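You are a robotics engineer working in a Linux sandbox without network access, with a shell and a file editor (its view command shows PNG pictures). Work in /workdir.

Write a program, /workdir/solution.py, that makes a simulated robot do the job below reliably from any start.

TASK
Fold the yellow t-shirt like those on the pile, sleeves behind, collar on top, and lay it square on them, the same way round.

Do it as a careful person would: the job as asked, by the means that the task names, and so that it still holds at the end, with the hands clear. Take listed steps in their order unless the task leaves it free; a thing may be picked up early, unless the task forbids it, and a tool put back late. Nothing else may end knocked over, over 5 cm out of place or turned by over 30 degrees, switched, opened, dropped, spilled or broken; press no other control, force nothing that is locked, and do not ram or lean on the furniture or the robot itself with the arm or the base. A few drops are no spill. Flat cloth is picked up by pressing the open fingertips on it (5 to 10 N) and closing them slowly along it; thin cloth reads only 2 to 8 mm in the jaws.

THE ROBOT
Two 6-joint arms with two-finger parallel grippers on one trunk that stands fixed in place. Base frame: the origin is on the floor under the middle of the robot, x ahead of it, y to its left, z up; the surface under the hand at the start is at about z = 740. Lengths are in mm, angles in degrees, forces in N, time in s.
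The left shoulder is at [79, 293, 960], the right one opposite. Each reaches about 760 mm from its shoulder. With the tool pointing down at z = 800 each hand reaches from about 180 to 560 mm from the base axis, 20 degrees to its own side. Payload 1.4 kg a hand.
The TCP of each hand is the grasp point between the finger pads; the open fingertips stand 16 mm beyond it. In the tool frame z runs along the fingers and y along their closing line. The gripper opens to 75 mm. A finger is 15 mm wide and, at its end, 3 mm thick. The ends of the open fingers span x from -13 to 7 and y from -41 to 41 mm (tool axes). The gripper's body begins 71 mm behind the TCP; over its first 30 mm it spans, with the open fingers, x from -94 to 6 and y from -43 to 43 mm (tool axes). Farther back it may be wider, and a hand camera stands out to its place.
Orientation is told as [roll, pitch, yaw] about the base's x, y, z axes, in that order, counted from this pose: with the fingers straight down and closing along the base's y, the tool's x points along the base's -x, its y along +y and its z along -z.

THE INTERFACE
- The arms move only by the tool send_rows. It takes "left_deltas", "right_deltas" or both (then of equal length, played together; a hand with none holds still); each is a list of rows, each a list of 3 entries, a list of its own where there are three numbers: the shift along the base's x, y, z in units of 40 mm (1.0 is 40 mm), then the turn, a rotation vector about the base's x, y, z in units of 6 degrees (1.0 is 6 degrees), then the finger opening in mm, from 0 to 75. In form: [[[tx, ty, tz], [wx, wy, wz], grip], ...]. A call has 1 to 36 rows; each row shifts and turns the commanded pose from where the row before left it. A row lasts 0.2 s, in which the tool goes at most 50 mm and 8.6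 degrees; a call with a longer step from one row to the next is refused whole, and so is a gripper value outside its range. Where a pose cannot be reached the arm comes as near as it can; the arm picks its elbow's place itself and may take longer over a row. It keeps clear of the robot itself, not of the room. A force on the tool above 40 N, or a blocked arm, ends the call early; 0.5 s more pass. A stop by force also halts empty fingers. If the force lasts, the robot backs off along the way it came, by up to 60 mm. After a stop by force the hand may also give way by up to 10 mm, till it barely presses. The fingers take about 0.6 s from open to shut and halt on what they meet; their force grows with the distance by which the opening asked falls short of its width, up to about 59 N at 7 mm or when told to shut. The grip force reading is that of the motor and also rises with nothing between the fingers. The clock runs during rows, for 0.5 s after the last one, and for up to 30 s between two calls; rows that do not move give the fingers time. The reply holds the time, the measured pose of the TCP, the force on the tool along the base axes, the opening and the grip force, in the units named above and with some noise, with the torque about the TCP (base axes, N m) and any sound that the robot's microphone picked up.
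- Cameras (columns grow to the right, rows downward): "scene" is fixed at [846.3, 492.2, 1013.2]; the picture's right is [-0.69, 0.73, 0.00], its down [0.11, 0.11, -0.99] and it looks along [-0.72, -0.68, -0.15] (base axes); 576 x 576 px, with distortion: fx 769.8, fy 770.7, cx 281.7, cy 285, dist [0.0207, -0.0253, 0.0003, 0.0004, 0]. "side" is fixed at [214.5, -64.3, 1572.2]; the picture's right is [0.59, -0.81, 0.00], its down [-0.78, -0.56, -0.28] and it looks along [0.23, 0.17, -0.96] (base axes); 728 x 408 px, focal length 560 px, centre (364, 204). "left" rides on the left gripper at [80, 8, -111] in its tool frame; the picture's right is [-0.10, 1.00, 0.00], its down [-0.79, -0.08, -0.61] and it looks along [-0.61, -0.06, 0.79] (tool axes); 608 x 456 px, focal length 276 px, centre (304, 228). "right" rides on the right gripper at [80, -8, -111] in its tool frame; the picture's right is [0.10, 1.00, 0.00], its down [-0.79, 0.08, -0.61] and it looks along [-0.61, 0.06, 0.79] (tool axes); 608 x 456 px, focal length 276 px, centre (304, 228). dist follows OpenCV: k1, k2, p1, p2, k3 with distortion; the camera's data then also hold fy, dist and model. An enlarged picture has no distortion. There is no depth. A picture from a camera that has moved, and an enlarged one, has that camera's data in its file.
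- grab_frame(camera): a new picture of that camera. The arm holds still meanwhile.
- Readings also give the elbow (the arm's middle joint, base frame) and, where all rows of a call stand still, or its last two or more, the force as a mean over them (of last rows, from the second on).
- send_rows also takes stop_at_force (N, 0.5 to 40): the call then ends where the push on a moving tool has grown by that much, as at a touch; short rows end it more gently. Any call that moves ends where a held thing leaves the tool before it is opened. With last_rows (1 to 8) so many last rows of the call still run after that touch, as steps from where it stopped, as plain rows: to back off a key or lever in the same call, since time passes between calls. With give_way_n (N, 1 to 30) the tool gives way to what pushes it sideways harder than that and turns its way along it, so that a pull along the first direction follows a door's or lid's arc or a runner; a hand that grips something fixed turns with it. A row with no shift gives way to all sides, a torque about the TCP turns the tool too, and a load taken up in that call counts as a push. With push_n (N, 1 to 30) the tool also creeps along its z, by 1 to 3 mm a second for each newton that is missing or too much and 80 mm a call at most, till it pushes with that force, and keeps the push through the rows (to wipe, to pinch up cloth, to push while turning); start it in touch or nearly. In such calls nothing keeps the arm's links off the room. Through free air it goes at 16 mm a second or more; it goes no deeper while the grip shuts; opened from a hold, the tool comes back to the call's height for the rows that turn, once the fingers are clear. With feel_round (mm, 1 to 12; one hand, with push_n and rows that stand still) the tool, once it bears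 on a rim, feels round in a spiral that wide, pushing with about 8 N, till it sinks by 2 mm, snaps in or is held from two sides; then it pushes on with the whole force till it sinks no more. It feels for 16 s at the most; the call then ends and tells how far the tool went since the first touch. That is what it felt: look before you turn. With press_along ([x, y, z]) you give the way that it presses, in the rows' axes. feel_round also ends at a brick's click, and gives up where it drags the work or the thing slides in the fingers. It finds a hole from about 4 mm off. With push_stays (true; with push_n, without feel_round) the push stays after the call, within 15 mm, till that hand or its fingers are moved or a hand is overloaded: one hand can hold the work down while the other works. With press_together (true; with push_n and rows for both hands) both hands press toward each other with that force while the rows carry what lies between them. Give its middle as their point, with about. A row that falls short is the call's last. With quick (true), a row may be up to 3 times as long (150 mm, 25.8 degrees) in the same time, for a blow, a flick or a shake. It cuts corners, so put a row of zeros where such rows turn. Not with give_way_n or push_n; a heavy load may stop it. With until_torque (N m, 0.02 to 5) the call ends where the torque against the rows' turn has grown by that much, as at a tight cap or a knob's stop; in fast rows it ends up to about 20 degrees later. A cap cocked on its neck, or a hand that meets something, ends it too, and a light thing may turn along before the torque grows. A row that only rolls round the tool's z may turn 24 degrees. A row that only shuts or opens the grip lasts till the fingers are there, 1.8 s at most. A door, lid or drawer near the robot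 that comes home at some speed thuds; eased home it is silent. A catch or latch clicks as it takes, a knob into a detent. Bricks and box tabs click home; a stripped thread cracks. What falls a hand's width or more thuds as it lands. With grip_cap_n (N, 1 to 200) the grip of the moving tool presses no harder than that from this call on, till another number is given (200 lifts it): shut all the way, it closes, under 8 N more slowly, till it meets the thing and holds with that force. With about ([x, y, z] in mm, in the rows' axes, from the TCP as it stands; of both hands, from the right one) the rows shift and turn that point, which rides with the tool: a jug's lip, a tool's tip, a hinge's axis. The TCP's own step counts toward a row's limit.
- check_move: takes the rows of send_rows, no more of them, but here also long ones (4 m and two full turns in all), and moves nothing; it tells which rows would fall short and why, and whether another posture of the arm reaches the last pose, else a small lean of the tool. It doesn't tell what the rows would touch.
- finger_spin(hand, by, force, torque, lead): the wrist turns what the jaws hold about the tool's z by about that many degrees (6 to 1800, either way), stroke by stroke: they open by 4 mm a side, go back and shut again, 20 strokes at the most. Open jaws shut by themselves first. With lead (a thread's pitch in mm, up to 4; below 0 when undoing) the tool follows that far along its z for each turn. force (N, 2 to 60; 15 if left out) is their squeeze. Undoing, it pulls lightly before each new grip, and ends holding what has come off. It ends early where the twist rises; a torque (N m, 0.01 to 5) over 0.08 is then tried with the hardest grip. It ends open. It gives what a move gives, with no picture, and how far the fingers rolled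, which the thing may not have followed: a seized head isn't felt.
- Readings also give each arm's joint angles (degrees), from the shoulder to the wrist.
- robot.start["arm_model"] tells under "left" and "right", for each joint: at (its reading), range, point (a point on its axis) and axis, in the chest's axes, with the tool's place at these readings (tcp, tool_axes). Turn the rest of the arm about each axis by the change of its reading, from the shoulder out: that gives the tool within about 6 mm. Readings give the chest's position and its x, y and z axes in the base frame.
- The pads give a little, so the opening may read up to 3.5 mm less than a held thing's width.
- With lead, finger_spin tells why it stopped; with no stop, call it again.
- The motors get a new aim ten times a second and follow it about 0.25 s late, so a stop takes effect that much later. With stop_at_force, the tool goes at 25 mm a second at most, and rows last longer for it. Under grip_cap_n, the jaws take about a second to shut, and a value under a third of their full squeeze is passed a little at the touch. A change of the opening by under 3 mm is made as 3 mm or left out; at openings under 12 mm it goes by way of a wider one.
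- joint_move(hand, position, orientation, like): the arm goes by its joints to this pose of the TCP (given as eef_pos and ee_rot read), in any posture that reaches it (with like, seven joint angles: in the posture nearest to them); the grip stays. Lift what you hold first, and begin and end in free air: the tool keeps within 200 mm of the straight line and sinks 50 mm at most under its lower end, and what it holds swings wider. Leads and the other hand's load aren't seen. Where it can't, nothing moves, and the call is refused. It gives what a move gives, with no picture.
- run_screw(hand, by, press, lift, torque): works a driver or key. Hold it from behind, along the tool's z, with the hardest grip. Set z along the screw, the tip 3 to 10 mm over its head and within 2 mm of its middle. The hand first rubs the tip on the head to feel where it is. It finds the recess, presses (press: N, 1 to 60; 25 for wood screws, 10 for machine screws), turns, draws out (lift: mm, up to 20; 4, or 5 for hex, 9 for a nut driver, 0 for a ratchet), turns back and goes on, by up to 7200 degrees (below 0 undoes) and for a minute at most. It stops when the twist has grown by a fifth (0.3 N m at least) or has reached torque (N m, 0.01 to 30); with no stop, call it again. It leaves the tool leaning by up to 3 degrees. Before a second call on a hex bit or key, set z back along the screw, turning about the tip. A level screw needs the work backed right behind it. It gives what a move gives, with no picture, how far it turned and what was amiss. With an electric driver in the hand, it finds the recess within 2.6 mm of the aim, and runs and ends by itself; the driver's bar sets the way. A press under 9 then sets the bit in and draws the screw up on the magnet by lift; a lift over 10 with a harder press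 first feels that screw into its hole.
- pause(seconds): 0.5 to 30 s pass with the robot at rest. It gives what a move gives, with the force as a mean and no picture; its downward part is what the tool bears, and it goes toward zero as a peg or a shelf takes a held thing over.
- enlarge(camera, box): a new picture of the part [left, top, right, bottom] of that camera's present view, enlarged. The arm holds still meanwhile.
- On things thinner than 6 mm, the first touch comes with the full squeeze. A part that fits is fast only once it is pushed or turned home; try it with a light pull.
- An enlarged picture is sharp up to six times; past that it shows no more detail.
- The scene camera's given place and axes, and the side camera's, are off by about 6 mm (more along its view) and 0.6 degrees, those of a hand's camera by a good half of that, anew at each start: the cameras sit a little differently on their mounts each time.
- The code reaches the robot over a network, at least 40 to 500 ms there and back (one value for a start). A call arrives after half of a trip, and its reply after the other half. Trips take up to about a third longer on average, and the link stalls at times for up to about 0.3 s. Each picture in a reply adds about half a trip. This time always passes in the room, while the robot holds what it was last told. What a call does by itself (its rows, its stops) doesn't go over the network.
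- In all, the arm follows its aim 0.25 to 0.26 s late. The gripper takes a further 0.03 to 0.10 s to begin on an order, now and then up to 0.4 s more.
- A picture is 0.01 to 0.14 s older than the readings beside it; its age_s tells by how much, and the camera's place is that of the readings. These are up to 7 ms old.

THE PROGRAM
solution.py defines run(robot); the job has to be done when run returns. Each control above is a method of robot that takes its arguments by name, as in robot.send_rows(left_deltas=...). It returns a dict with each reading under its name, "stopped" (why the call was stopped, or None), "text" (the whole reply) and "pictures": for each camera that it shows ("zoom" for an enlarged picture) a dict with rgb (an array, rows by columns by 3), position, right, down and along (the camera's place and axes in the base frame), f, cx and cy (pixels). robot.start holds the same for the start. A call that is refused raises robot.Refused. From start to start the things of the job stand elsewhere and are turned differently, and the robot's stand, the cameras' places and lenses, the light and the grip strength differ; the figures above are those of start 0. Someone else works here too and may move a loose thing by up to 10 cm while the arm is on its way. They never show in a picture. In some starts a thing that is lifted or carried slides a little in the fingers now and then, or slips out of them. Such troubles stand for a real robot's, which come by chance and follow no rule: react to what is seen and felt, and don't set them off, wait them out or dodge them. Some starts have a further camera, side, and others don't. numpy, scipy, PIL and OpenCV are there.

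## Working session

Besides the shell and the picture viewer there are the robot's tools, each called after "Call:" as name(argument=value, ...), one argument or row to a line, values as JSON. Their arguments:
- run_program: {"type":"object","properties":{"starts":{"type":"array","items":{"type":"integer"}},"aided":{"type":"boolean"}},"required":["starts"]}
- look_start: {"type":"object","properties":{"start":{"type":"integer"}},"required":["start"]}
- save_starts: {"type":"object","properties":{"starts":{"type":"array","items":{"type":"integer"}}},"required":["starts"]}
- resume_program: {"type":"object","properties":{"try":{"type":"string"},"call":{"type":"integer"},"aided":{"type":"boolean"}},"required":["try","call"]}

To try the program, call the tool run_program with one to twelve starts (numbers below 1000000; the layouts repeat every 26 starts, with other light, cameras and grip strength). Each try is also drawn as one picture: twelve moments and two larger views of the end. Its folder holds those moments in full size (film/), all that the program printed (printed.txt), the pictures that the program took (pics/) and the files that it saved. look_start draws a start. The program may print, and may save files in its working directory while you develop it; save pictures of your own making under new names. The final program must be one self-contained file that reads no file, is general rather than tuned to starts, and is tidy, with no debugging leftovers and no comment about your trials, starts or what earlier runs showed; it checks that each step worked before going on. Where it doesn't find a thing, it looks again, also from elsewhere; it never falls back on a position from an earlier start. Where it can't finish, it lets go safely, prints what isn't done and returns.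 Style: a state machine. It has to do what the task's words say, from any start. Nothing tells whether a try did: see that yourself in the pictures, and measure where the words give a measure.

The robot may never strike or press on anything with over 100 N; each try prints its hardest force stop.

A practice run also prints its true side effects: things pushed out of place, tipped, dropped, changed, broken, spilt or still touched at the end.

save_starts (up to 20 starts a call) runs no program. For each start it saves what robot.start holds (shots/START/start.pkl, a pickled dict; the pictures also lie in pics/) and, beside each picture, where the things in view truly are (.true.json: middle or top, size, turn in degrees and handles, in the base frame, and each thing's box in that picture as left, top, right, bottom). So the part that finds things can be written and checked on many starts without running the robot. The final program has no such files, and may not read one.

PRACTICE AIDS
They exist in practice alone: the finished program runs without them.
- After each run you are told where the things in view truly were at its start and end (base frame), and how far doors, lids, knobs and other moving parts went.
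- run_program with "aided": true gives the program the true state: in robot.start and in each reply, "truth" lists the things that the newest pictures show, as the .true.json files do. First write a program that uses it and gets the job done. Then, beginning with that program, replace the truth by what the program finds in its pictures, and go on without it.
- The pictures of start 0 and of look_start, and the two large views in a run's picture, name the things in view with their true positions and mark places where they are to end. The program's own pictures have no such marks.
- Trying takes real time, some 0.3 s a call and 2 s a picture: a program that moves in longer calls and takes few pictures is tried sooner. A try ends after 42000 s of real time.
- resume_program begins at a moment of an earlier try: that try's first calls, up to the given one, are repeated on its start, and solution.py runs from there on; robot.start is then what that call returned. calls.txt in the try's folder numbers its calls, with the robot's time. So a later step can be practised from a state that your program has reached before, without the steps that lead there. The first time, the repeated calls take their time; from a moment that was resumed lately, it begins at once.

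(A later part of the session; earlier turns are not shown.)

Call:
run_program(
  starts=[2782,2784,2786,2787,2790,2794,2797,2799,2801,2806,2807,2820],
  aided=true,
)

```text
start 2782: the program ran to its end; ended at 189 s after 179 calls; force stops 0; side effects: none; picture: runs/041_start2782/film.png
truly, at the start (base frame, mm): yellow t-shirt middle [519.0, 19.0, 742.0], its own corners (two of the hem, then the upper outer ends) [[313.0, -178.0, 742.0], [266.0, 151.0, 742.0], [597.0, 285.0, 743.0], [668.0, -215.0, 743.0]], the middle of its top edge [720.0, 48.0, 742.0], 100% lying open; folded yellow t-shirt middle [456.0, -315.0, 792.0], turned -99.0 degrees; folded yellow t-shirt middle [458.0, -329.0, 771.0], turned -98.0 degrees; folded yellow t-shirt middle [464.0, -325.0, 750.0], turned -100.0 degrees
truly, at the end (base frame, mm): yellow t-shirt middle [342.0, -3.0, 752.0], its own corners (two of the hem, then the upper outer ends) [[264.0, -36.0, 748.0], [277.0, 30.0, 752.0], [314.0, -44.0, 749.0], [318.0, 37.0, 757.0]], the middle of its top edge [222.0, 0.0, 742.0], 29% lying open; folded yellow t-shirt middle [456.0, -315.0, 792.0], turned -99.0 degrees; folded yellow t-shirt middle [458.0, -329.0, 771.0], turned -98.0 degrees; folded yellow t-shirt middle [464.0, -325.0, 750.0], turned -100.0 degrees

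start 2784: the program ran to its end; ended at 55 s after 68 calls; force stops 0; side effects: none; picture: runs/041_start2784/film.png
truly, at the start (base frame, mm): yellow t-shirt middle [498.0, 139.0, 742.0], its own corners (two of the hem, then the upper outer ends) [[315.0, -81.0, 742.0], [232.0, 242.0, 742.0], [546.0, 412.0, 743.0], [672.0, -77.0, 743.0]], the middle of its top edge [694.0, 189.0, 742.0], 100% lying open; folded yellow t-shirt middle [540.0, -360.0, 792.0], turned -93.0 degrees
truly, at the end (base frame, mm): yellow t-shirt middle [498.0, 139.0, 742.0], its own corners (two of the hem, then the upper outer ends) [[315.0, -81.0, 742.0], [232.0, 242.0, 742.0], [546.0, 412.0, 743.0], [672.0, -77.0, 743.0]], the middle of its top edge [694.0, 189.0, 742.0], 100% lying open; folded yellow t-shirt middle [540.0, -360.0, 792.0], turned -93.0 degrees; folded yellow t-shirt middle [544.0, -369.0, 771.0], turned -91.0 degrees; folded yellow t-shirt middle [549.0, -365.0, 750.0], turned -94.0 degrees
Trouble in find_pile: no pile is in sight
Trouble in find_pile: no pile is in sight
Trouble in find_pile: no pile is in sight
Not done: the shirt is not folded.

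start 2786: the program ran to its end; ended at 182 s after 179 calls; force stops 0; side effects: none; picture: runs/041_start2786/film.png
truly, at the start (base frame, mm): yellow t-shirt middle [430.0, 33.0, 742.0], its own corners (two of the hem, then the upper outer ends) [[202.0, -138.0, 742.0], [195.0, 195.0, 742.0], [540.0, 288.0, 743.0], [550.0, -217.0, 743.0]], the middle of its top edge [633.0, 37.0, 742.0], 100% lying open; folded yellow t-shirt middle [444.0, -409.0, 792.0], turned -104.0 degrees; folded yellow t-shirt middle [445.0, -422.0, 771.0], turned -103.0 degrees; folded yellow t-shirt middle [451.0, -415.0, 750.0], turned -106.0 degrees
truly, at the end (base frame, mm): yellow t-shirt middle [359.0, 10.0, 755.0], its own corners (two of the hem, then the upper outer ends) [[264.0, -21.0, 754.0], [260.0, 43.0, 757.0], [350.0, -23.0, 754.0], [333.0, 49.0, 759.0]], the middle of its top edge [262.0, 31.0, 756.0], 25% lying open

start 2787: the program ran to its end; ended at 183 s after 174 calls; force stops 0; side effects: none; picture: runs/041_start2787/film.png
truly, at the start (base frame, mm): yellow t-shirt middle [464.0, 90.0, 742.0], its own corners (two of the hem, then the upper outer ends) [[223.0, -62.0, 742.0], [243.0, 270.0, 742.0], [594.0, 335.0, 743.0], [563.0, -169.0, 743.0]], the middle of its top edge [666.0, 78.0, 742.0], 100% lying open; folded yellow t-shirt middle [368.0, -347.0, 792.0], turned -96.0 degrees; folded yellow t-shirt middle [370.0, -358.0, 771.0], turned -95.0 degrees; folded yellow t-shirt middle [376.0, -354.0, 750.0], turned -98.0 degrees
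truly, at the end (base frame, mm): yellow t-shirt middle [346.0, -10.0, 754.0], its own corners (two of the hem, then the upper outer ends) [[261.0, -43.0, 756.0], [258.0, 14.0, 754.0], [341.0, -61.0, 748.0], [326.0, 41.0, 755.0]], the middle of its top edge [231.0, -16.0, 742.0], 26% lying open; folded yellow t-shirt middle [368.0, -347.0, 792.0], turned -96.0 degrees; folded yellow t-shirt middle [370.0, -358.0, 771.0], turned -95.0 degrees; folded yellow t-shirt middle [376.0, -354.0, 750.0], turned -98.0 degrees

start 2790: the program ran to its end; ended at 184 s after 176 calls; force stops 0; side effects: none; picture: runs/041_start2790/film.png
truly, at the start (base frame, mm): yellow t-shirt middle [476.0, 73.0, 742.0], its own corners (two of the hem, then the upper outer ends) [[313.0, -161.0, 742.0], [202.0, 153.0, 742.0], [500.0, 349.0, 743.0], [668.0, -126.0, 743.0]], the middle of its top edge [667.0, 141.0, 742.0], 100% lying open; folded yellow t-shirt middle [367.0, -401.0, 792.0], turned -103.0 degrees; folded yellow t-shirt middle [368.0, -414.0, 771.0], turned -102.0 degrees; folded yellow t-shirt middle [374.0, -408.0, 750.0], turned -105.0 degrees
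truly, at the end (base frame, mm): yellow t-shirt middle [355.0, -4.0, 753.0], its own corners (two of the hem, then the upper outer ends) [[256.0, -25.0, 749.0], [255.0, 40.0, 755.0], [350.0, -59.0, 749.0], [336.0, 50.0, 761.0]], the middle of its top edge [248.0, 9.0, 748.0], 26% lying open; folded yellow t-shirt middle [367.0, -401.0, 792.0], turned -103.0 degrees

start 2794: the program ran to its end; ended at 176 s after 178 calls; force stops 0; side effects: none; picture: runs/041_start2794/film.png
truly, at the start (base frame, mm): yellow t-shirt middle [498.0, -28.0, 742.0], its own corners (two of the hem, then the upper outer ends) [[225.0, -112.0, 742.0], [331.0, 203.0, 742.0], [687.0, 175.0, 743.0], [527.0, -304.0, 743.0]], the middle of its top edge [690.0, -92.0, 742.0], 100% lying open; folded yellow t-shirt middle [357.0, -497.0, 792.0], turned -101.0 degrees; folded yellow t-shirt middle [358.0, -511.0, 771.0], turned -100.0 degrees; folded yellow t-shirt middle [365.0, -505.0, 750.0], turned -102.0 degrees
truly, at the end (base frame, mm): yellow t-shirt middle [335.0, -3.0, 753.0], its own corners (two of the hem, then the upper outer ends) [[254.0, -36.0, 750.0], [256.0, 29.0, 749.0], [317.0, -44.0, 749.0], [305.0, 43.0, 755.0]], the middle of its top edge [218.0, 3.0, 742.0], 28% lying open

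start 2797: the program ran to its end; ended at 204 s after 177 calls; force stops 0; side effects: none; picture: runs/041_start2797/film.png
truly, at the start (base frame, mm): yellow t-shirt middle [441.0, -20.0, 742.0], its own corners (two of the hem, then the upper outer ends) [[193.0, -161.0, 742.0], [228.0, 170.0, 742.0], [581.0, 220.0, 743.0], [529.0, -282.0, 743.0]], the middle of its top edge [643.0, -41.0, 742.0], 100% lying open; folded yellow t-shirt middle [388.0, -470.0, 792.0], turned -91.0 degrees; folded yellow t-shirt middle [393.0, -477.0, 771.0], turned -90.0 degrees; folded yellow t-shirt middle [397.0, -472.0, 750.0], turned -92.0 degrees
truly, at the end (base frame, mm): yellow t-shirt middle [352.0, -11.0, 754.0], its own corners (two of the hem, then the upper outer ends) [[274.0, -71.0, 747.0], [272.0, 38.0, 751.0], [326.0, -50.0, 756.0], [333.0, 42.0, 765.0]], the middle of its top edge [237.0, -29.0, 743.0], 28% lying open

start 2799: the program ran to its end; ended at 203 s after 178 calls; force stops 0; side effects: none; picture: runs/041_start2799/film.png
truly, at the start (base frame, mm): yellow t-shirt middle [503.0, 83.0, 742.0], its own corners (two of the hem, then the upper outer ends) [[287.0, -103.0, 742.0], [258.0, 229.0, 742.0], [596.0, 344.0, 743.0], [639.0, -159.0, 743.0]], the middle of its top edge [705.0, 100.0, 742.0], 100% lying open; folded yellow t-shirt middle [433.0, -355.0, 792.0], turned -112.0 degrees; folded yellow t-shirt middle [432.0, -362.0, 771.0], turned -111.0 degrees; folded yellow t-shirt middle [439.0, -357.0, 750.0], turned -114.0 degrees
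truly, at the end (base frame, mm): yellow t-shirt middle [345.0, -8.0, 752.0], its own corners (two of the hem, then the upper outer ends) [[265.0, -43.0, 748.0], [271.0, 28.0, 750.0], [329.0, -60.0, 749.0], [321.0, 33.0, 755.0]], the middle of its top edge [225.0, -6.0, 741.0], 28% lying open; folded yellow t-shirt middle [433.0, -355.0, 792.0], turned -112.0 degrees; folded yellow t-shirt middle [432.0, -362.0, 771.0], turned -111.0 degrees; folded yellow t-shirt middle [439.0, -357.0, 750.0], turned -114.0 degrees

start 2801: the program ran to its end; ended at 254 s after 172 calls; force stops 0; side effects: none; picture: runs/041_start2801/film.png
truly, at the start (base frame, mm): yellow t-shirt middle [496.0, -42.0, 742.0], its own corners (two of the hem, then the upper outer ends) [[243.0, -173.0, 742.0], [291.0, 156.0, 742.0], [646.0, 191.0, 743.0], [573.0, -308.0, 743.0]], the middle of its top edge [697.0, -71.0, 742.0], 100% lying open; folded yellow t-shirt middle [491.0, -580.0, 792.0], turned -74.0 degrees; folded yellow t-shirt middle [497.0, -584.0, 771.0], turned -73.0 degrees; folded yellow t-shirt middle [501.0, -575.0, 750.0], turned -76.0 degrees
truly, at the end (base frame, mm): yellow t-shirt middle [352.0, -11.0, 753.0], its own corners (two of the hem, then the upper outer ends) [[263.0, -36.0, 753.0], [264.0, 15.0, 756.0], [338.0, -67.0, 749.0], [328.0, 45.0, 753.0]], the middle of its top edge [240.0, -5.0, 743.0], 26% lying open

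start 2806: the program ran to its end; ended at 189 s after 179 calls; force stops 0; side effects: none; picture: runs/041_start2806/film.png
truly, at the start (base frame, mm): yellow t-shirt middle [505.0, 106.0, 742.0], its own corners (two of the hem, then the upper outer ends) [[291.0, -83.0, 742.0], [258.0, 248.0, 742.0], [594.0, 368.0, 743.0], [644.0, -134.0, 743.0]], the middle of its top edge [707.0, 126.0, 742.0], 100% lying open; folded yellow t-shirt middle [475.0, -348.0, 792.0], turned -101.0 degrees; folded yellow t-shirt middle [477.0, -363.0, 771.0], turned -100.0 degrees; folded yellow t-shirt middle [483.0, -356.0, 750.0], turned -102.0 degrees
truly, at the end (base frame, mm): yellow t-shirt middle [336.0, -7.0, 752.0], its own corners (two of the hem, then the upper outer ends) [[248.0, -31.0, 753.0], [250.0, 30.0, 749.0], [327.0, -44.0, 752.0], [318.0, 30.0, 755.0]], the middle of its top edge [221.0, 0.0, 749.0], 28% lying open; folded yellow t-shirt middle [475.0, -348.0, 792.0], turned -101.0 degrees; folded yellow t-shirt middle [477.0, -363.0, 771.0], turned -100.0 degrees; folded yellow t-shirt middle [483.0, -356.0, 750.0], turned -102.0 degrees

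start 2807: the program ran to its end; ended at 176 s after 176 calls; force stops 0; side effects: none; picture: runs/041_start2807/film.png
truly, at the start (base frame, mm): yellow t-shirt middle [540.0, 103.0, 742.0], its own corners (two of the hem, then the upper outer ends) [[302.0, -53.0, 742.0], [316.0, 279.0, 742.0], [666.0, 350.0, 743.0], [644.0, -154.0, 743.0]], the middle of its top edge [743.0, 94.0, 742.0], 100% lying open; folded yellow t-shirt middle [492.0, -352.0, 792.0], turned -91.0 degrees; folded yellow t-shirt middle [497.0, -359.0, 771.0], turned -90.0 degrees; folded yellow t-shirt middle [501.0, -355.0, 750.0], turned -93.0 degrees
truly, at the end (base frame, mm): yellow t-shirt middle [366.0, -5.0, 753.0], its own corners (two of the hem, then the upper outer ends) [[273.0, -37.0, 757.0], [275.0, 40.0, 755.0], [359.0, -55.0, 749.0], [343.0, 42.0, 755.0]], the middle of its top edge [257.0, -7.0, 748.0], 26% lying open; folded yellow t-shirt middle [492.0, -352.0, 792.0], turned -91.0 degrees; folded yellow t-shirt middle [497.0, -359.0, 771.0], turned -90.0 degrees; folded yellow t-shirt middle [501.0, -355.0, 750.0], turned -93.0 degrees

start 2820: the program ran to its end; ended at 190 s after 177 calls; force stops 0; side effects: none; picture: runs/041_start2820/film.png
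truly, at the start (base frame, mm): yellow t-shirt middle [498.0, -28.0, 742.0], its own corners (two of the hem, then the upper outer ends) [[225.0, -112.0, 742.0], [331.0, 203.0, 742.0], [687.0, 175.0, 743.0], [527.0, -304.0, 743.0]], the middle of its top edge [690.0, -92.0, 742.0], 100% lying open; folded yellow t-shirt middle [357.0, -497.0, 792.0], turned -101.0 degrees; folded yellow t-shirt middle [358.0, -511.0, 771.0], turned -100.0 degrees; folded yellow t-shirt middle [365.0, -505.0, 750.0], turned -102.0 degrees
truly, at the end (base frame, mm): yellow t-shirt middle [347.0, 7.0, 753.0], its own corners (two of the hem, then the upper outer ends) [[261.0, -24.0, 749.0], [256.0, 35.0, 752.0], [341.0, -42.0, 749.0], [319.0, 50.0, 754.0]], the middle of its top edge [234.0, 7.0, 742.0], 26% lying open
```

```bash
cd /workdir && ls runs && wc -l src/* && cat src/b_vision.py
```

```text
034_start2526
034_start2530
034_start2536
034_start2545
034_start2561
034_start2563
034_start2566
034_start2573
034_start2576
034_start2580
034_start2585
034_start2595
035_start2600
035_start2603
035_start2607
035_start2614
035_start2617
035_start2620
035_start2627
035_start2631
035_start2635
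035_start2638
035_start2645
035_start2650
036_start2653
036_start2656
036_start2660
036_start2662
036_start2664
036_start2667
036_start2671
036_start2676
036_start2682
036_start2686
036_start2690
036_start2698
038_start2704
038_start2708
038_start2712
038_start2716
038_start2719
038_start2728
038_start2734
038_start2738
038_start2742
038_start2743
038_start2751
038_start2754
040_start2758
040_start2761
040_start2762
040_start2765
040_start2767
040_start2772
040_start2773
040_start2774
040_start2775
040_start2777
040_start2778
040_start2781
041_start2782
041_start2784
041_start2786
041_start2787
041_start2790
041_start2794
041_start2797
041_start2799
041_start2801
041_start2806
041_start2807
041_start2820
  401 src/a_motion.py
  333 src/b_vision.py
  409 src/c_skills.py
  270 src/d_job.py
 1413 total


# ---------------------------------------------------------------- seeing

CLOTH, PACKAGE = TABLE + 3, TABLE + 12          # heights of the flat shirt's outline and of the folded one's
# Half of a t-shirt's outline as (along from the hem, across from the middle): hem corner,
# armpit, lower and upper end of the sleeve, shoulder, collar. It is fitted to what is seen.
PATTERN = np.array([(0, 166.5), (262, 167), (246.5, 204.5), (341, 264), (405.5, 152), (441, 62)])
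# The top edge from the middle outward, as (across, along from the collar's tips).
COLLAR_LINE = np.array([(0, -12), (25, -10), (38, -5), (51, 0), (62, -7), (152, -43)])
HAND_MASK = np.array([(304, 178), (326, 188), (345, 235), (404, 290), (412, 322), (492, 332), (500, 456),
                      (108, 456), (116, 332), (196, 322), (204, 290), (263, 235), (282, 188)])
ERROR_SPREAD = np.array([1.5, 1.5, 1.5, 3, 3, 3] + [0.4] * 3 + [3] * 3 + [6] * 3)


def yellowness(rgb):
    image = cv2.GaussianBlur(rgb, (0, 0), 0.8).astype(np.float32)
    return (np.minimum(image[..., 0], 1.25 * image[..., 1]) - image[..., 2]) / (image.max(2) + 25)


def sample(image, pixels, outside=0.0):
    pixels = np.asarray(pixels, np.float32) - 0.5
    return cv2.remap(image, pixels[..., 0], pixels[..., 1], cv2.INTER_LINEAR, borderValue=outside)


class View:
    """A picture from a hand's camera, with its place corrected by the arm's calibration."""

    def __init__(self, rig, arm, picture):
        self.arm, self.q, self.rgb = arm, arm.q.copy(), picture["rgb"]
        self.focal, self.centre = picture["f"], np.array([picture["cx"], picture["cy"]])
        tcp, tool, _, _ = arm.chain(self.q)
        self.mount_place = tool.T @ (np.array(picture["position"]) - tcp)
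        self.mount_axes = tool.T @ np.array([picture["right"], picture["down"], picture["along"]]).T
        self.yellow = yellowness(self.rgb)
        self.locate()
        self.clear = self.unhidden(rig.other(arm))

    def placed(self, errors):
        tcp, tool, _, _ = self.arm.true_chain(self.q, errors)
        return tcp + tool @ (self.mount_place + errors[9:12]), tool @ from_rotvec(errors[6:9]) @ self.mount_axes

    def locate(self):
        self.place, self.axes = self.placed(self.arm.errors)

    def project(self, points, placed=None):
        place, axes = placed or (self.place, self.axes)
        local = (points - place) @ axes
        return self.centre + self.focal * local[..., :2] / np.maximum(local[..., 2:], 1.0)

    def rays(self, pixels):
        flat = (np.asarray(pixels, float) - self.centre) / self.focal
        return np.concatenate([flat, np.ones_like(flat[..., :1])], -1) @ self.axes.T

    def shows(self, points):
        """For a grid of points: where the picture shows cloth, and where it shows something else."""
        pixels = self.project(points)
        seen = (sample(self.clear, pixels) > 0.99) & ((points - self.place) @ self.axes[:, 2] > 30)
        yellow = sample(self.yellow, pixels) > 0.3
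        return seen & yellow, seen & ~yellow

    def unhidden(self, other):
        """1 where neither the camera's own shut hand nor the other arm is in the way."""
        clear = np.ones(self.yellow.shape, np.uint8)
        cv2.fillPoly(clear, [HAND_MASK], 0)
        tcp, tool, joints, _ = other.true_chain(other.q)
        body = tcp + tool @ (-44, 0, -85)
        limbs = [(tcp + tool @ TIP, body, 14, 66), (body, joints[4], 66, 50), (joints[4], joints[3], 50, 50),
                 (body, tcp + tool @ (85, 0, -111), 22, 28), (joints[3], joints[2], 48, 52)]
        rays = self.rays(np.stack(np.meshgrid(np.arange(2, clear.shape[1], 4), np.arange(2, clear.shape[0], 4)), -1))
        rays /= np.linalg.norm(rays, axis=-1, keepdims=True)
        free = np.ones(rays.shape[:2], bool)
        for start, end, first, last in limbs:
            for t in np.linspace(0, 1, 9):
                offset = start + t * (end - start) - self.place
                free &= offset @ offset - np.maximum(rays @ offset, 0) ** 2 > (first + t * (last - first)) ** 2
        return clear * cv2.resize(free.astype(np.float32), clear.shape[::-1], interpolation=cv2.INTER_NEAREST)

    def edges(self, points, normals, reach):
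        """Where the cloth ends near the points, along their outward normals.

        Gives the indices of the points with a clear edge, the edges' pixels and their normals."""
        pixels = self.project(points)
        along = self.project(points + np.cross(UP, normals)) - pixels
        along /= np.linalg.norm(along, axis=1)[:, None] + 1e-9
        across = np.c_[-along[:, 1], along[:, 0]]
        scale = ((self.project(points + normals) - pixels) * across).sum(1)
        across *= np.sign(scale)[:, None]
        width = np.clip(np.abs(scale) * reach, 2, 60)
        steps = np.arange(-int(width.max()) - 3, int(width.max()) + 3.1, 0.5)
        lines = pixels[:, None] + across[:, None] * steps[None, :, None]
        yellow, clear = sample(self.yellow, lines), sample(self.clear, lines)
        drop = (yellow[:, :-12] - yellow[:, 12:]) * (np.minimum(clear[:, :-12], clear[:, 12:]) > 0.99)
        drop *= np.abs(steps[6:-6]) <= width[:, None]
        best = drop.argmax(1)
        found = np.flatnonzero((drop.max(1) > 0.22) & ((points - self.place) @ self.axes[:, 2] > 30))
        offsets = []
        for i in found:
            ramp = yellow[i, best[i]:best[i] + 13]
            middle = (ramp[0] + ramp[-1]) / 2
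            k = np.argmax(ramp < middle)
            offsets.append(steps[best[i] + k - 1] + 0.5 * (ramp[k - 1] - middle) / (ramp[k - 1] - ramp[k]))
        return found, pixels[found] + across[found] * np.array(offsets)[:, None], across[found]


class Plan:
    """The views merged into one picture of a level plane, seen from above."""
    CELL, X0, Y0, SHAPE = 2.5, 80.0, -820.0, (340, 580)

    def __init__(self, views, z=CLOTH):
        rows, columns = np.indices(self.SHAPE)
        self.points = np.stack([self.X0 + rows * self.CELL, self.Y0 + columns * self.CELL, np.full(self.SHAPE, z)], -1)
        total, cloth = np.zeros(self.SHAPE), np.zeros(self.SHAPE)
        for view in views:
            pixels, offset = view.project(self.points), self.points - view.place
            weight = sample(view.clear, pixels) * (offset @ view.axes[:, 2] > 30)
            weight = weight * (offset[..., 2] ** 2 / (offset ** 2).sum(-1)) ** 2
            total += weight
            cloth += weight * np.clip((sample(view.yellow, pixels) - 0.2) / 0.2, 0, 1)
        self.seen = total > 0.01
        self.cloth = cloth / np.maximum(total, 1e-6) * self.seen


def outline(pattern):
    """The closed outline of a shirt, in its own (u, v)."""
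    return np.r_[pattern, pattern[::-1] * (1, -1)]


def outline_samples(pattern):
    """Points along the shirt's straight edges and their outward normals, in (u, v)."""
    def edges(corners):
        return list(zip(corners, np.roll(corners, -1, 0)))
    points, normals = [], []
    for (a, b), (nominal_a, nominal_b) in zip(edges(outline(pattern)), edges(outline(PATTERN))):
        length = np.linalg.norm(nominal_b - nominal_a)
        if min(nominal_a[0], nominal_b[0]) < PATTERN[-1, 0]:
            t = np.arange(7, length - 6, 7) / length
            points.append(a + t[:, None] * (b - a))
            normals.append(np.tile((b - a)[::-1] * (-1, 1) / np.linalg.norm(b - a), (len(t), 1)))
    return np.concatenate(points), np.concatenate(normals)


def match_pattern(plan):
    """The frame in which a flat shirt best covers the cloth seen, and how well (1 is exact)."""
    signed = cv2.resize(((2 * plan.cloth - 1) * plan.seen).astype(np.float32), None, fx=0.5, fy=0.5,
                        interpolation=cv2.INTER_AREA)
    cell, half, best = 2 * plan.CELL, 80, (-np.inf, None)
    for angle in range(-180, 180, 4):
        corners = Frame(0, 0, angle).point(*(outline(PATTERN) - (220, 0)).T)
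        body = np.zeros((2 * half + 1, 2 * half + 1), np.uint8)
        cv2.fillPoly(body, [np.round(corners[:, 1::-1] / cell + half).astype(np.int32)], 1)
        kernel = 2.0 * body - cv2.dilate(body, np.ones((13, 13), np.uint8))
        score = cv2.filter2D(signed, -1, kernel.astype(np.float32), borderType=cv2.BORDER_CONSTANT)
        row, column = np.unravel_index(score.argmax(), score.shape)
        if score[row, column] / np.abs(kernel).sum() > best[0]:
            middle = np.array([plan.X0 + row * cell, plan.Y0 + column * cell]) - 220 * heading(angle)[:2]
            best = score[row, column] / np.abs(kernel).sum(), Frame(*middle, angle)
    return best[1], best[0]


def fit_shirt(views, frame, pattern, calibrate):
    """Fit the flat shirt's frame to the views; with calibrate, also its pattern and the arms' errors.

    Gives the frame, the pattern and the share of the outline that was found where it should be."""
    arms = list(dict.fromkeys(view.arm for view in views)) if calibrate else []
    state = np.r_[frame.origin[:2], frame.angle, np.zeros(11 * calibrate), *[arm.errors for arm in arms]]
    spread = np.r_[np.full(11 * calibrate, 1.5), np.tile(ERROR_SPREAD, len(arms))]

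    def unpack(state):
        shape = PATTERN + np.r_[0, state[3:14]].reshape(-1, 2) if calibrate else pattern
        errors = {arm: state[14 + 15 * k:29 + 15 * k] for k, arm in enumerate(arms)}
        return Frame(*state[:3]), shape, errors

    def misses(state, matches):
        frame, shape, errors = unpack(state)
        points = frame.point(*outline_samples(shape)[0].T, CLOTH)
        parts = [((view.project(points[found], view.placed(errors[view.arm]) if calibrate else None) - pixels)
                  * across).sum(1) for view, (found, pixels, across) in zip(views, matches)]
        return np.concatenate(parts)

    for reach in (50, 35, 20, 10, 6) if calibrate else (25, 12, 6):
        frame, shape, _ = unpack(state)
        points, normals = outline_samples(shape)
        matches = [view.edges(frame.point(*points.T, CLOTH), frame.point(*normals.T, 0) - frame.origin, reach)
                   for view in views]
        if sum(len(found) for found, _, _ in matches) < 20:
            return frame, shape, 0.0
        for _ in range(2):
            miss = misses(state, matches)
            jacobian = np.array([(misses(state + 0.01 * unit, matches) - miss) / 0.01 for unit in np.eye(len(state))]).T
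            weight = 0.25 / (1 + (miss / (0.25 * reach)) ** 2)
            prior = np.r_[0.01, 0.01, 0.25, spread ** -2.0]
            state = state - np.linalg.solve(jacobian.T @ (jacobian * weight[:, None]) + np.diag(prior),
                                            jacobian.T @ (weight * miss) + prior * np.r_[0, 0, 0, state[3:]])
        for arm, errors in unpack(state)[2].items():
            arm.errors = errors
        for view in views:
            view.locate()
    frame, shape, _ = unpack(state)
    agreeing = np.concatenate([found for found, _, _ in matches])[np.abs(misses(state, matches)) < 3]
    return frame, shape, len(set(agreeing.tolist())) / len(points)


class Patch:
    """The footprint of a piece of cloth in a frame: what no view shows to be bare."""
    CELL = 2.0

    def __init__(self, views, frame, inside, z=CLOTH, span=((-100, 540), (-320, 320))):
        self.frame = frame
        self.us, self.vs = (np.arange(low, high + 1, self.CELL) for low, high in span)
        self.points = frame.point(*np.meshgrid(self.us, self.vs, indexing="ij"), z)
        cloth, bare = np.any([view.shows(self.points) for view in views], 0)
        solid = cv2.morphologyEx((cloth & ~bare).astype(np.uint8), cv2.MORPH_OPEN, np.ones((3, 3), np.uint8))
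        seed = (inside[1] - self.vs[0]) / self.CELL, (inside[0] - self.us[0]) / self.CELL
        contours = [c for c in cv2.findContours(solid, cv2.RETR_EXTERNAL, cv2.CHAIN_APPROX_NONE)[0]
                    if cv2.contourArea(c) > 1500]
        if not contours:
            raise Trouble("the shirt is not where it should be")
        contour = max(contours, key=lambda c: cv2.pointPolygonTest(c, seed, True))
        self.mask = cv2.drawContours(np.zeros_like(solid), [contour], 0, 1, -1).astype(bool)

    def missing(self, view):
        """The share of the footprint's rim that a later view finds bare. Print and glare amid cloth do not count."""
        depth = self.CELL * cv2.distanceTransform(self.mask.astype(np.uint8), cv2.DIST_L2, 3)
        cloth, other = view.shows(self.points * (1, 1, 0) + CLOTH * UP)
        rim, covered = (depth > 12) & (depth < 26) & (cloth | other), (cloth & self.mask).astype(np.uint8)
        if covered.any():
            cv2.fillConvexPoly(covered, cv2.convexHull(cv2.findNonZero(covered)), 1)
        return (rim & (covered == 0)).sum() / max(rim.sum(), 1)

    def sides(self, first, last):
        """Rows of u, right edge and left edge, for u from first to last."""
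        rows = np.flatnonzero((self.us >= first) & (self.us <= last) & self.mask.any(1))
        mask = self.mask[rows]
        return np.c_[self.us[rows], self.vs[mask.argmax(1)] - 1, self.vs[::-1][mask[:, ::-1].argmax(1)] + 1]

    def ends(self, first, last):
        """Rows of v, near edge and far edge, for v from first to last."""
        columns = np.flatnonzero((self.vs >= first) & (self.vs <= last) & self.mask.any(0))
        mask = self.mask[:, columns]
        return np.c_[self.vs[columns], self.us[mask.argmax(0)] - 1, self.us[::-1][mask[::-1].argmax(0)] + 1]

    def box(self):
        """The middle of the smallest rectangle round the footprint, and the heading of one of its sides."""
        rows, columns = np.nonzero(self.mask)
        middle, _, angle = cv2.minAreaRect(np.float32(np.c_[self.us[rows], self.vs[columns]]))
        return self.frame.point(*middle), self.frame.angle + angle

    def collar(self):
        """The far end taken as a collar: u of its tips, v of its middle, and its likeness.

        The likeness is by how much a collar fits the end better than a straight edge does."""
        def misfit(v, end):
            line = np.polyfit(v, end, 1)
            return np.abs(end - np.polyval(line, v)).mean(), line[1]
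        far = np.median(self.ends(-np.inf, np.inf)[:, 2])
        middle = np.median(self.sides(far - 90, far - 40)[:, 1:].mean(1))
        fits = []
        for centre in middle + np.arange(-25, 26):
            v, _, end = self.ends(centre - 74, centre + 74).T
            if len(v) > 60:
                miss, tips = misfit(v - centre, end - np.interp(np.abs(v - centre), *COLLAR_LINE.T))
                fits.append((miss, tips, centre, misfit(v - centre, end)[0] - miss))
        return min(fits)[1:] if fits else (far, middle, -np.inf)


class Folded:
    """A shirt folded to an oblong. Its frame is at the middle of the near end and heads for the far one."""

    def __init__(self, views, middle, angle, z, half_length=200):
        span = (-half_length, half_length), (-220, 220)
        for _ in range(2):
            patch = Patch(views, Frame(*middle[:2], angle), (0, 0), z, span)
            near, far = np.median(patch.ends(-np.inf, np.inf)[:, 1:], 0)
            if far - near < 110:
                raise Trouble("the shirt does not look folded")
            u, right, left = patch.sides(near + 20, far - 35).T
            slope, offset = np.polyfit(u, (right + left) / 2, 1)
            v, end, _ = patch.ends(offset + slope * near - 60, offset + slope * near + 60).T
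            share = 150.0 ** 2 / (150.0 ** 2 + (far - near) ** 2)       # a short oblong also goes by its end
            middle = patch.frame.point((near + far) / 2, offset + slope * (near + far) / 2)
            angle += np.degrees(np.arctan((1 - share) * slope - share * np.polyfit(v, end, 1)[0]))
        self.frame = Frame(*(middle + (np.median(end) - (near + far) / 2) * heading(angle))[:2], wrap(angle))
        self.patch = Patch(views, self.frame, (100, 0), z, ((-60, 2 * half_length), span[1]))
        self.length, self.neck, self.likeness = self.patch.collar()
        self.width = float(np.median(left - right))

    def middle(self):
        return self.frame.point(self.length / 2, 0)


def sight_print(view, near):
    """The direction in which a view shows the round blue print of a shirt's front near a point, or None."""
    def grown(cells):
        return cv2.dilate(disc, np.ones((2 * cells + 1,) * 2, np.uint8))
    steps = np.arange(-150, 151, 1.5)
    points = Frame(*near[:2], 0).point(*np.meshgrid(steps, steps, indexing="ij"), near[2])
    rgb, clear, yellow = (sample(image, view.project(points)) for image in (np.float32(view.rgb), view.clear, view.yellow))
    blue = (clear > 0.99) & (rgb[..., 2] - rgb[..., 0] > 0.1 * (rgb.max(2) + 25))
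    for contour in cv2.findContours(blue.astype(np.uint8), cv2.RETR_EXTERNAL, cv2.CHAIN_APPROX_NONE)[0]:
        disc = cv2.drawContours(np.zeros(blue.shape, np.uint8), [cv2.convexHull(contour)], 0, 1, -1)
        if 800 < disc.sum() < 4000 and (clear[grown(4) > disc] > 0.99).mean() > 0.97 \
                and (yellow[grown(9) > grown(5)] > 0.3).mean() > 0.7:
            ray = points[disc > 0].mean(0) - view.place
            return ray / np.linalg.norm(ray)
    return None


def find_print(views, near):
    """Where the print near a point is; None unless two views show all of it."""
    sights = [(view.place, sight_print(view, near)) for view in views]
    sights = [(place, np.eye(3) - np.outer(ray, ray)) for place, ray in sights if ray is not None]
    if len(sights) < 2:
        return None
    return np.linalg.solve(sum(across for _, across in sights), sum(across @ place for place, across in sights))


def find_pile(views):
    """About where the pile is, from the cloth round its print; None if no view shows it."""
    plan = Plan(views, TABLE + 55)
    radius = np.hypot(*(np.indices((61, 61)) - 30)) * plan.CELL
    ring, disc = (np.float32(part) / part.sum() for part in ((radius > 42) & (radius < 72), radius < 26))
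    score = np.minimum(cv2.filter2D(np.float32(plan.cloth), -1, ring),
                       cv2.filter2D(np.float32(plan.seen * (1 - plan.cloth)), -1, disc))
    return plan.points[np.unravel_index(score.argmax(), score.shape)] if score.max() > 0.72 else None


def measure_folded(views, near, z, expected=None):
    """The folded shirt near a point. Its collar tells its heading; one that is expected is favoured."""
    middle, angle = Patch(views, Frame(*near[:2], 0), (0, 0), z, ((-200, 200),) * 2).box()
    turns = [Folded(views, middle, angle + quarter, z) for quarter in (0, 90, 180, 270)]
    doubts = [0 if expected is None else abs(wrap(folded.frame.angle - expected)) / 30 for folded in turns]
    return turns[np.argmax([folded.likeness + (folded.length - folded.width) / 30 for folded in turns] - np.array(doubts))]
```

```bash
cd /workdir && cat src/d_job.py
```

```text
# ---------------------------------------------------------------- the job

TWIRL_REACH = 440.0                             # an upright hand turns freely within this radius
STAGE = 355.0                                   # the folded shirt waits this far beside the pile
FLAT_HEM, STRIP_HEM = 287.0, 242.0              # how far ahead the hem lies for folding the sides and the collar
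NEAT = 25.0                                     # how far size and edges may be from those of the pile
MOST_VISITS, MOST_TROUBLES = 12, 3              # of one state


class Job:
    """The state machine. Each state looks or acts and returns the next one; None ends the job."""

    def __init__(self, robot):
        self.rig = Rig(robot)
        self.visits, self.troubles = Counter(), Counter()
        self.frame = self.pattern = None        # the shirt while it lies open
        self.pile = self.top = self.arm = None  # the pile, the print on its top and the arm next to it
        self.sides = []                         # the sides that are still to be folded in
        self.strip = self.package = None        # the shirt with its sides in, and fully folded
        self.middle = self.angle = None         # where the folded shirt is expected
        self.views = []
        self.undone = "the shirt is not folded"

    def run(self):
        state = self.find_shirt
        while state is not None:
            name = state.__name__
            self.visits[name] += 1
            try:
                if self.visits[name] > MOST_VISITS:
                    raise Trouble("it does not get better")
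                state = state()
            except Exception as trouble:       # also a refused call, or a measure with nothing to go on
                print(f"Trouble in {name}: {trouble}")
                self.troubles[name] += 1
                self.rig.withdraw()
                state = self.second_look(state) if self.troubles[name] < MOST_TROUBLES else None
        print(f"Not done: {self.undone}." if self.undone else "The shirt lies folded on the pile.")

    def second_look(self, state):
        """The state to go on with after trouble: the one that looks at what the troubled one works on."""
        return {self.centre_shirt: self.check_flat, self.fold_side: self.check_side, self.draw_in: self.check_strip,
                self.fold_collar: self.check_strip, self.line_up: self.check_package,
                self.lay_on: self.draw_back}.get(state, state)

    def find_shirt(self):
        """Find the open shirt, and calibrate the arms and their cameras on its outline."""
        rig, wider = self.rig, 35 * self.troubles["find_shirt"]
        self.views = look(rig, *[mirrored(rig, (x, y + wider, z), yaw, pitch) for x, y, z, yaw, pitch in (
            (330, 165, 975, 0, 0), (400, 210, 955, -75, 0), (500, 170, 915, -30, -10),
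            (330, 150, 885, 30, 0), (270, 150, 865, 0, 0))])
        frame, likeness = match_pattern(Plan(self.views))
        if likeness < 0.55:
            raise Trouble("no open shirt is in sight")
        self.frame, self.pattern, share = fit_shirt(self.views, frame, PATTERN, True)
        for arm in rig.arms:
            arm.goal = arm.pose().but(grip=0)
        if share < 0.6:
            raise Trouble("the shirt's outline does not show")
        return self.find_pile if self.pile is None else self.centre_shirt

    def find_pile(self):
        """Find the pile in the views so far, or else by looking outward on both sides."""
        near = None if self.troubles["find_pile"] else find_pile(self.views)
        if near is None:
            self.views = look(self.rig, *[
                {arm: vantage(arm, np.array([x, arm.side * y, TABLE + 60]), arm.side * yaw, 330) for arm in self.rig.arms}
                for x, y, yaw in ((450, 400, 0), (400, 580, 45), (560, 560, 45))])
            near = find_pile(self.views)
        if near is None:
            raise Trouble("no pile is in sight")
        self.arm = self.rig.left if near[1] > 0 else self.rig.right
        self.measure_pile(near)
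        self.sides = [self.arm.side, -self.arm.side]
        self.rig.travel({self.arm: self.rig.rest(self.arm)})
        return self.centre_shirt

    def measure_pile(self, near):
        views = look_round(self.rig, self.arm, np.r_[near[:2], TABLE + 62])
        mark = find_print(views, np.r_[near[:2], TABLE + 62])
        if mark is None:
            raise Trouble("the top of the pile does not show")
        pile = measure_folded(views, mark, mark[2] - 5)
        if pile.likeness < 0:
            raise Trouble("the collar on the pile does not show")
        self.pile, self.top = pile, mark

    def room(self, frame):
        """How much farther than needed the pile is from a flat shirt and from the fingers that pinch it."""
        pile, flip = self.pile, (1, self.arm.side)

        def distance(points):
            offset = pile.frame.local(frame.point(*(points * flip).T)) - (pile.length / 2 - 8, 0)
            return np.linalg.norm(np.maximum(np.abs(offset) - (pile.length / 2, pile.width / 2), 0), axis=1).min()
        return min(distance(np.array([HEM_CORNER, SLEEVE_END])) - 30, distance(outline_samples(self.pattern)[0]) - 8)

    def centre_shirt(self):
        """Slide the shirt to where both hands reach its sides, with its sleeve clear of the pile."""
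        away = -self.arm.side
        places = [Frame(FLAT_HEM, away * y, away * angle) for y, angle in ((8, 0), (16, 0), (18, 2), (20, 4), (22, 6))]
        wanted = next((frame for frame in places if self.room(frame) > 6), places[-1])
        along, across = np.abs(wanted.local(self.frame.origin))
        there = along < 15 and across < 22 and abs(wrap(self.frame.angle - wanted.angle)) < 4.5
        if there and self.room(self.frame) > min(self.room(wanted) - 10, 0) or self.visits["centre_shirt"] > 3:
            return self.fold_side
        slide(self.rig, self.frame, wanted, hold_pairs(self.frame, wanted))
        self.frame = wanted
        return self.check_flat

    def check_flat(self):
        views = look_across(self.rig, self.frame.point(220, 0))
        self.frame, _, share = fit_shirt(views, match_pattern(Plan(views))[0], self.pattern, False)
        return self.centre_shirt if share > 0.5 else self.find_shirt

    def fold_lines(self, side):
        """The fold's distances from the middle at the hem and at the sleeve, for the width of the pile.

        The hem is made a little narrower, so that the shoulders will cover it."""
        half = np.full(2, self.pile.width / 2)
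        if side != self.arm.side:
            patch = Patch(self.views, self.frame, (200, 0))
            folded = [np.median(np.abs(patch.sides(*zone)[:, 1 if side > 0 else 2])) for zone in ((15, 90), (290, 370))]
            half -= 0.5 * np.clip(folded - half, -20, 20)
        return half + (-1, 12 if side == self.arm.side else 14)

    def fold_side(self):
        side = self.sides[0]
        fold_side(self.rig, self.frame, side, HEM_CORNER, SLEEVE_END, self.fold_lines(side), 2 - len(self.sides), self.pattern)
        return self.check_side

    def check_side(self):
        """Look at the side in hand: fold it again if it is flat, tuck in what sticks out, or go on."""
        side, layer = self.sides[0], 2 - len(self.sides)
        self.views = look_across(self.rig, self.frame.point(220, 0))
        frame, _, share = fit_shirt(self.views, self.frame, self.pattern, False)
        if share > 0.3:
            self.frame = frame
        elif layer == 0:
            return self.find_shirt
        u, right, left = Patch(self.views, self.frame, (200, 0)).sides(8, 420).T
        out = left if side > 0 else -right
        if out[u < 60].max(initial=0) > PATTERN[0, 1] - 12 and out.max() > PATTERN[3, 1] - 25:
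            return self.fold_side
        loose = []
        for zone in (u < 150, u > 200):
            farthest = out[zone].max(initial=0)
            places = u[zone & (out > farthest - 8)]
            loose.append((places[len(places) // 4], farthest + 3) if farthest > self.pile.width / 2 + 32 else None)
        if any(loose) and self.visits["tuck", side] < 2:
            self.visits["tuck", side] += 1
            fold_side(self.rig, self.frame, side, *loose, self.fold_lines(side), 1)
            return self.check_side
        self.sides.pop(0)
        if self.sides:
            return self.fold_side
        self.strip = Folded(self.views, self.frame.point(220, 0), self.frame.angle, CLOTH, 300)
        return self.draw_in

    def draw_in(self):
        """Draw the strip nearer, so that the hands reach its shoulders."""
        frame = self.strip.frame
        hem, collar = frame.origin[1], frame.point(self.strip.length, 0)[1]
        if abs(collar) < 22 and abs(frame.angle) < 3.5:
            wanted, holds = Frame(STRIP_HEM, np.clip(hem, -15, 15), frame.angle), [(60, 60), (60, -60)]
        else:
            wanted, holds = Frame(STRIP_HEM, 0, 0), [(320, 0), (60, 0)][::1 if collar > 0 else -1]
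        slide(self.rig, frame, wanted, [np.array(holds)])
        self.frame = wanted
        return self.check_strip

    def check_strip(self):
        self.views = look_across(self.rig, self.frame.point(220, 0))
        self.strip = Folded(self.views, self.frame.point(220, 0), self.frame.angle, CLOTH, 300)
        if self.strip.length < 1.5 * self.pile.length:
            self.middle, self.angle = self.frame.point(self.pile.length / 2 - 15, 0), self.frame.angle + 180
            return self.check_package
        self.frame = self.strip.frame
        return self.fold_collar

    def fold_collar(self):
        fold_collar(self.rig, self.strip, self.pile.length, 6 * self.arm.side)
        self.middle, self.angle = self.frame.point(self.pile.length / 2 - 15, 0), self.frame.angle + 180
        return self.check_package

    def check_package(self):
        """Measure the folded shirt; if it is still a strip, go back to that."""
        middle = np.r_[self.middle[:2], PACKAGE + 12]
        self.package = measure_folded(look_round(self.rig, self.arm, middle), middle, PACKAGE, self.angle)
        if self.package.length > 1.5 * self.pile.length:
            return self.check_strip
        self.middle, self.angle = self.package.middle(), self.package.frame.angle
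        self.undone = "the folded shirt is not on the pile"
        return self.line_up

    def stage(self):
        """The place beside the pile from which the folded shirt is drawn onto it."""
        place = self.pile.frame.point(self.pile.length / 2, -self.arm.side * STAGE)
        too_far = np.clip(np.linalg.norm((place - self.arm.points[0])[:2]) - 520, 0, 50)
        return place + (max(305 - place[0], 0) - too_far) * self.pile.frame.u

    def line_up(self):
        """Turn the folded shirt the same way round as the pile and bring it beside it."""
        arm, place = self.arm, self.stage()
        spin = wrap(self.pile.frame.angle - self.angle)
        along, across = np.abs(self.pile.frame.local(place) - self.pile.frame.local(self.middle))
        patience = 1 + 0.5 * max(self.visits["line_up"] - 3, 0)
        if abs(spin) < 9 * patience and along < 25 * patience and across < 28 * patience:
            return self.check_pile
        if abs(spin) > 30:
            offset = (place - arm.points[0]) * (1, 1, 0)
            place = place - offset * max(1 - TWIRL_REACH / np.linalg.norm(offset), 0)
            swing = bearing(offset) - bearing(self.middle - arm.points[0])
            spin = swing + wrap(spin - swing)
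        shove(self.rig, arm, self.package.patch, self.middle, place, spin)
        self.middle, self.angle = place, self.pile.frame.angle
        return self.check_package

    def check_pile(self):
        """Make sure that the pile is still where it was."""
        before = self.pile
        self.measure_pile(before.middle())
        moved = np.linalg.norm(self.pile.middle() - before.middle()) > 12 or abs(self.pile.frame.angle - before.frame.angle) > 5
        return self.check_package if moved else self.lay_on

    def lay_on(self):
        draw_onto(self.rig, self.arm, self.package, self.pile, self.top[2])
        return self.inspect

    def draw_back(self):
        """Find a shirt that has not got onto the pile, and draw it clear by the side that lies on the table."""
        pile, away = self.pile, -self.arm.side
        between = pile.length / 2, away * (STAGE - 80)
        views = look_round(self.rig, self.arm, pile.frame.point(*between, PACKAGE + 12))
        beside = sorted((away * (pile.width / 2 + 25), away * (STAGE + 200)))
        patch = Patch(views, pile.frame, between, PACKAGE, ((-100, pile.length + 100), beside))
        u, right, left = np.median(patch.sides(-np.inf, np.inf), 0)
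        middle = (left if away > 0 else right) - away * self.package.width / 2
        if abs(middle) < STAGE - 60:
            hold = away * (self.package.width / 2 - 55)
            shove(self.rig, self.arm, patch, pile.frame.point(u, middle + hold), pile.frame.point(u, away * STAGE + hold), 0)
            middle = away * STAGE
        self.middle = pile.frame.point(u, middle)
        return self.check_package

    def inspect(self):
        """See that the shirt lies on top, with its print over that of the pile and its edges on the pile's."""
        pile, middle = self.pile, np.r_[self.pile.middle()[:2], self.top[2] + 22]
        views = look_round(self.rig, self.arm, middle)
        patch = Patch(views, pile.frame, (110, 0), self.top[2] + 8, ((-120, 340), (-220, 220)))
        right, left = np.median(patch.sides(20, pile.length - 45)[:, 1:], 0) * (-1, 1) - pile.width / 2
        near, far = -np.median(patch.ends(-60, 60)[:, 1]), patch.collar()[0] - pile.length
        mark = find_print(views, middle)
        if max(right, left) > 80 or (mark is not None and mark[2] < self.top[2] + 12):
            return self.draw_back
        if mark is None or max(right, left, near, far, *np.abs(mark - self.top)[:2]) > NEAT:
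            self.undone = "the folded shirt does not lie square on the pile"
        elif max(abs(self.package.length - pile.length), abs(self.package.width - pile.width)) > NEAT:
            self.undone = "the shirt on the pile is not folded to the size of the others"
        else:
            self.undone = None
        return self.finish

    def finish(self):
        self.rig.travel({arm: self.rig.rest(arm) for arm in self.rig.arms})


def run(robot):
    Job(robot).run()
```

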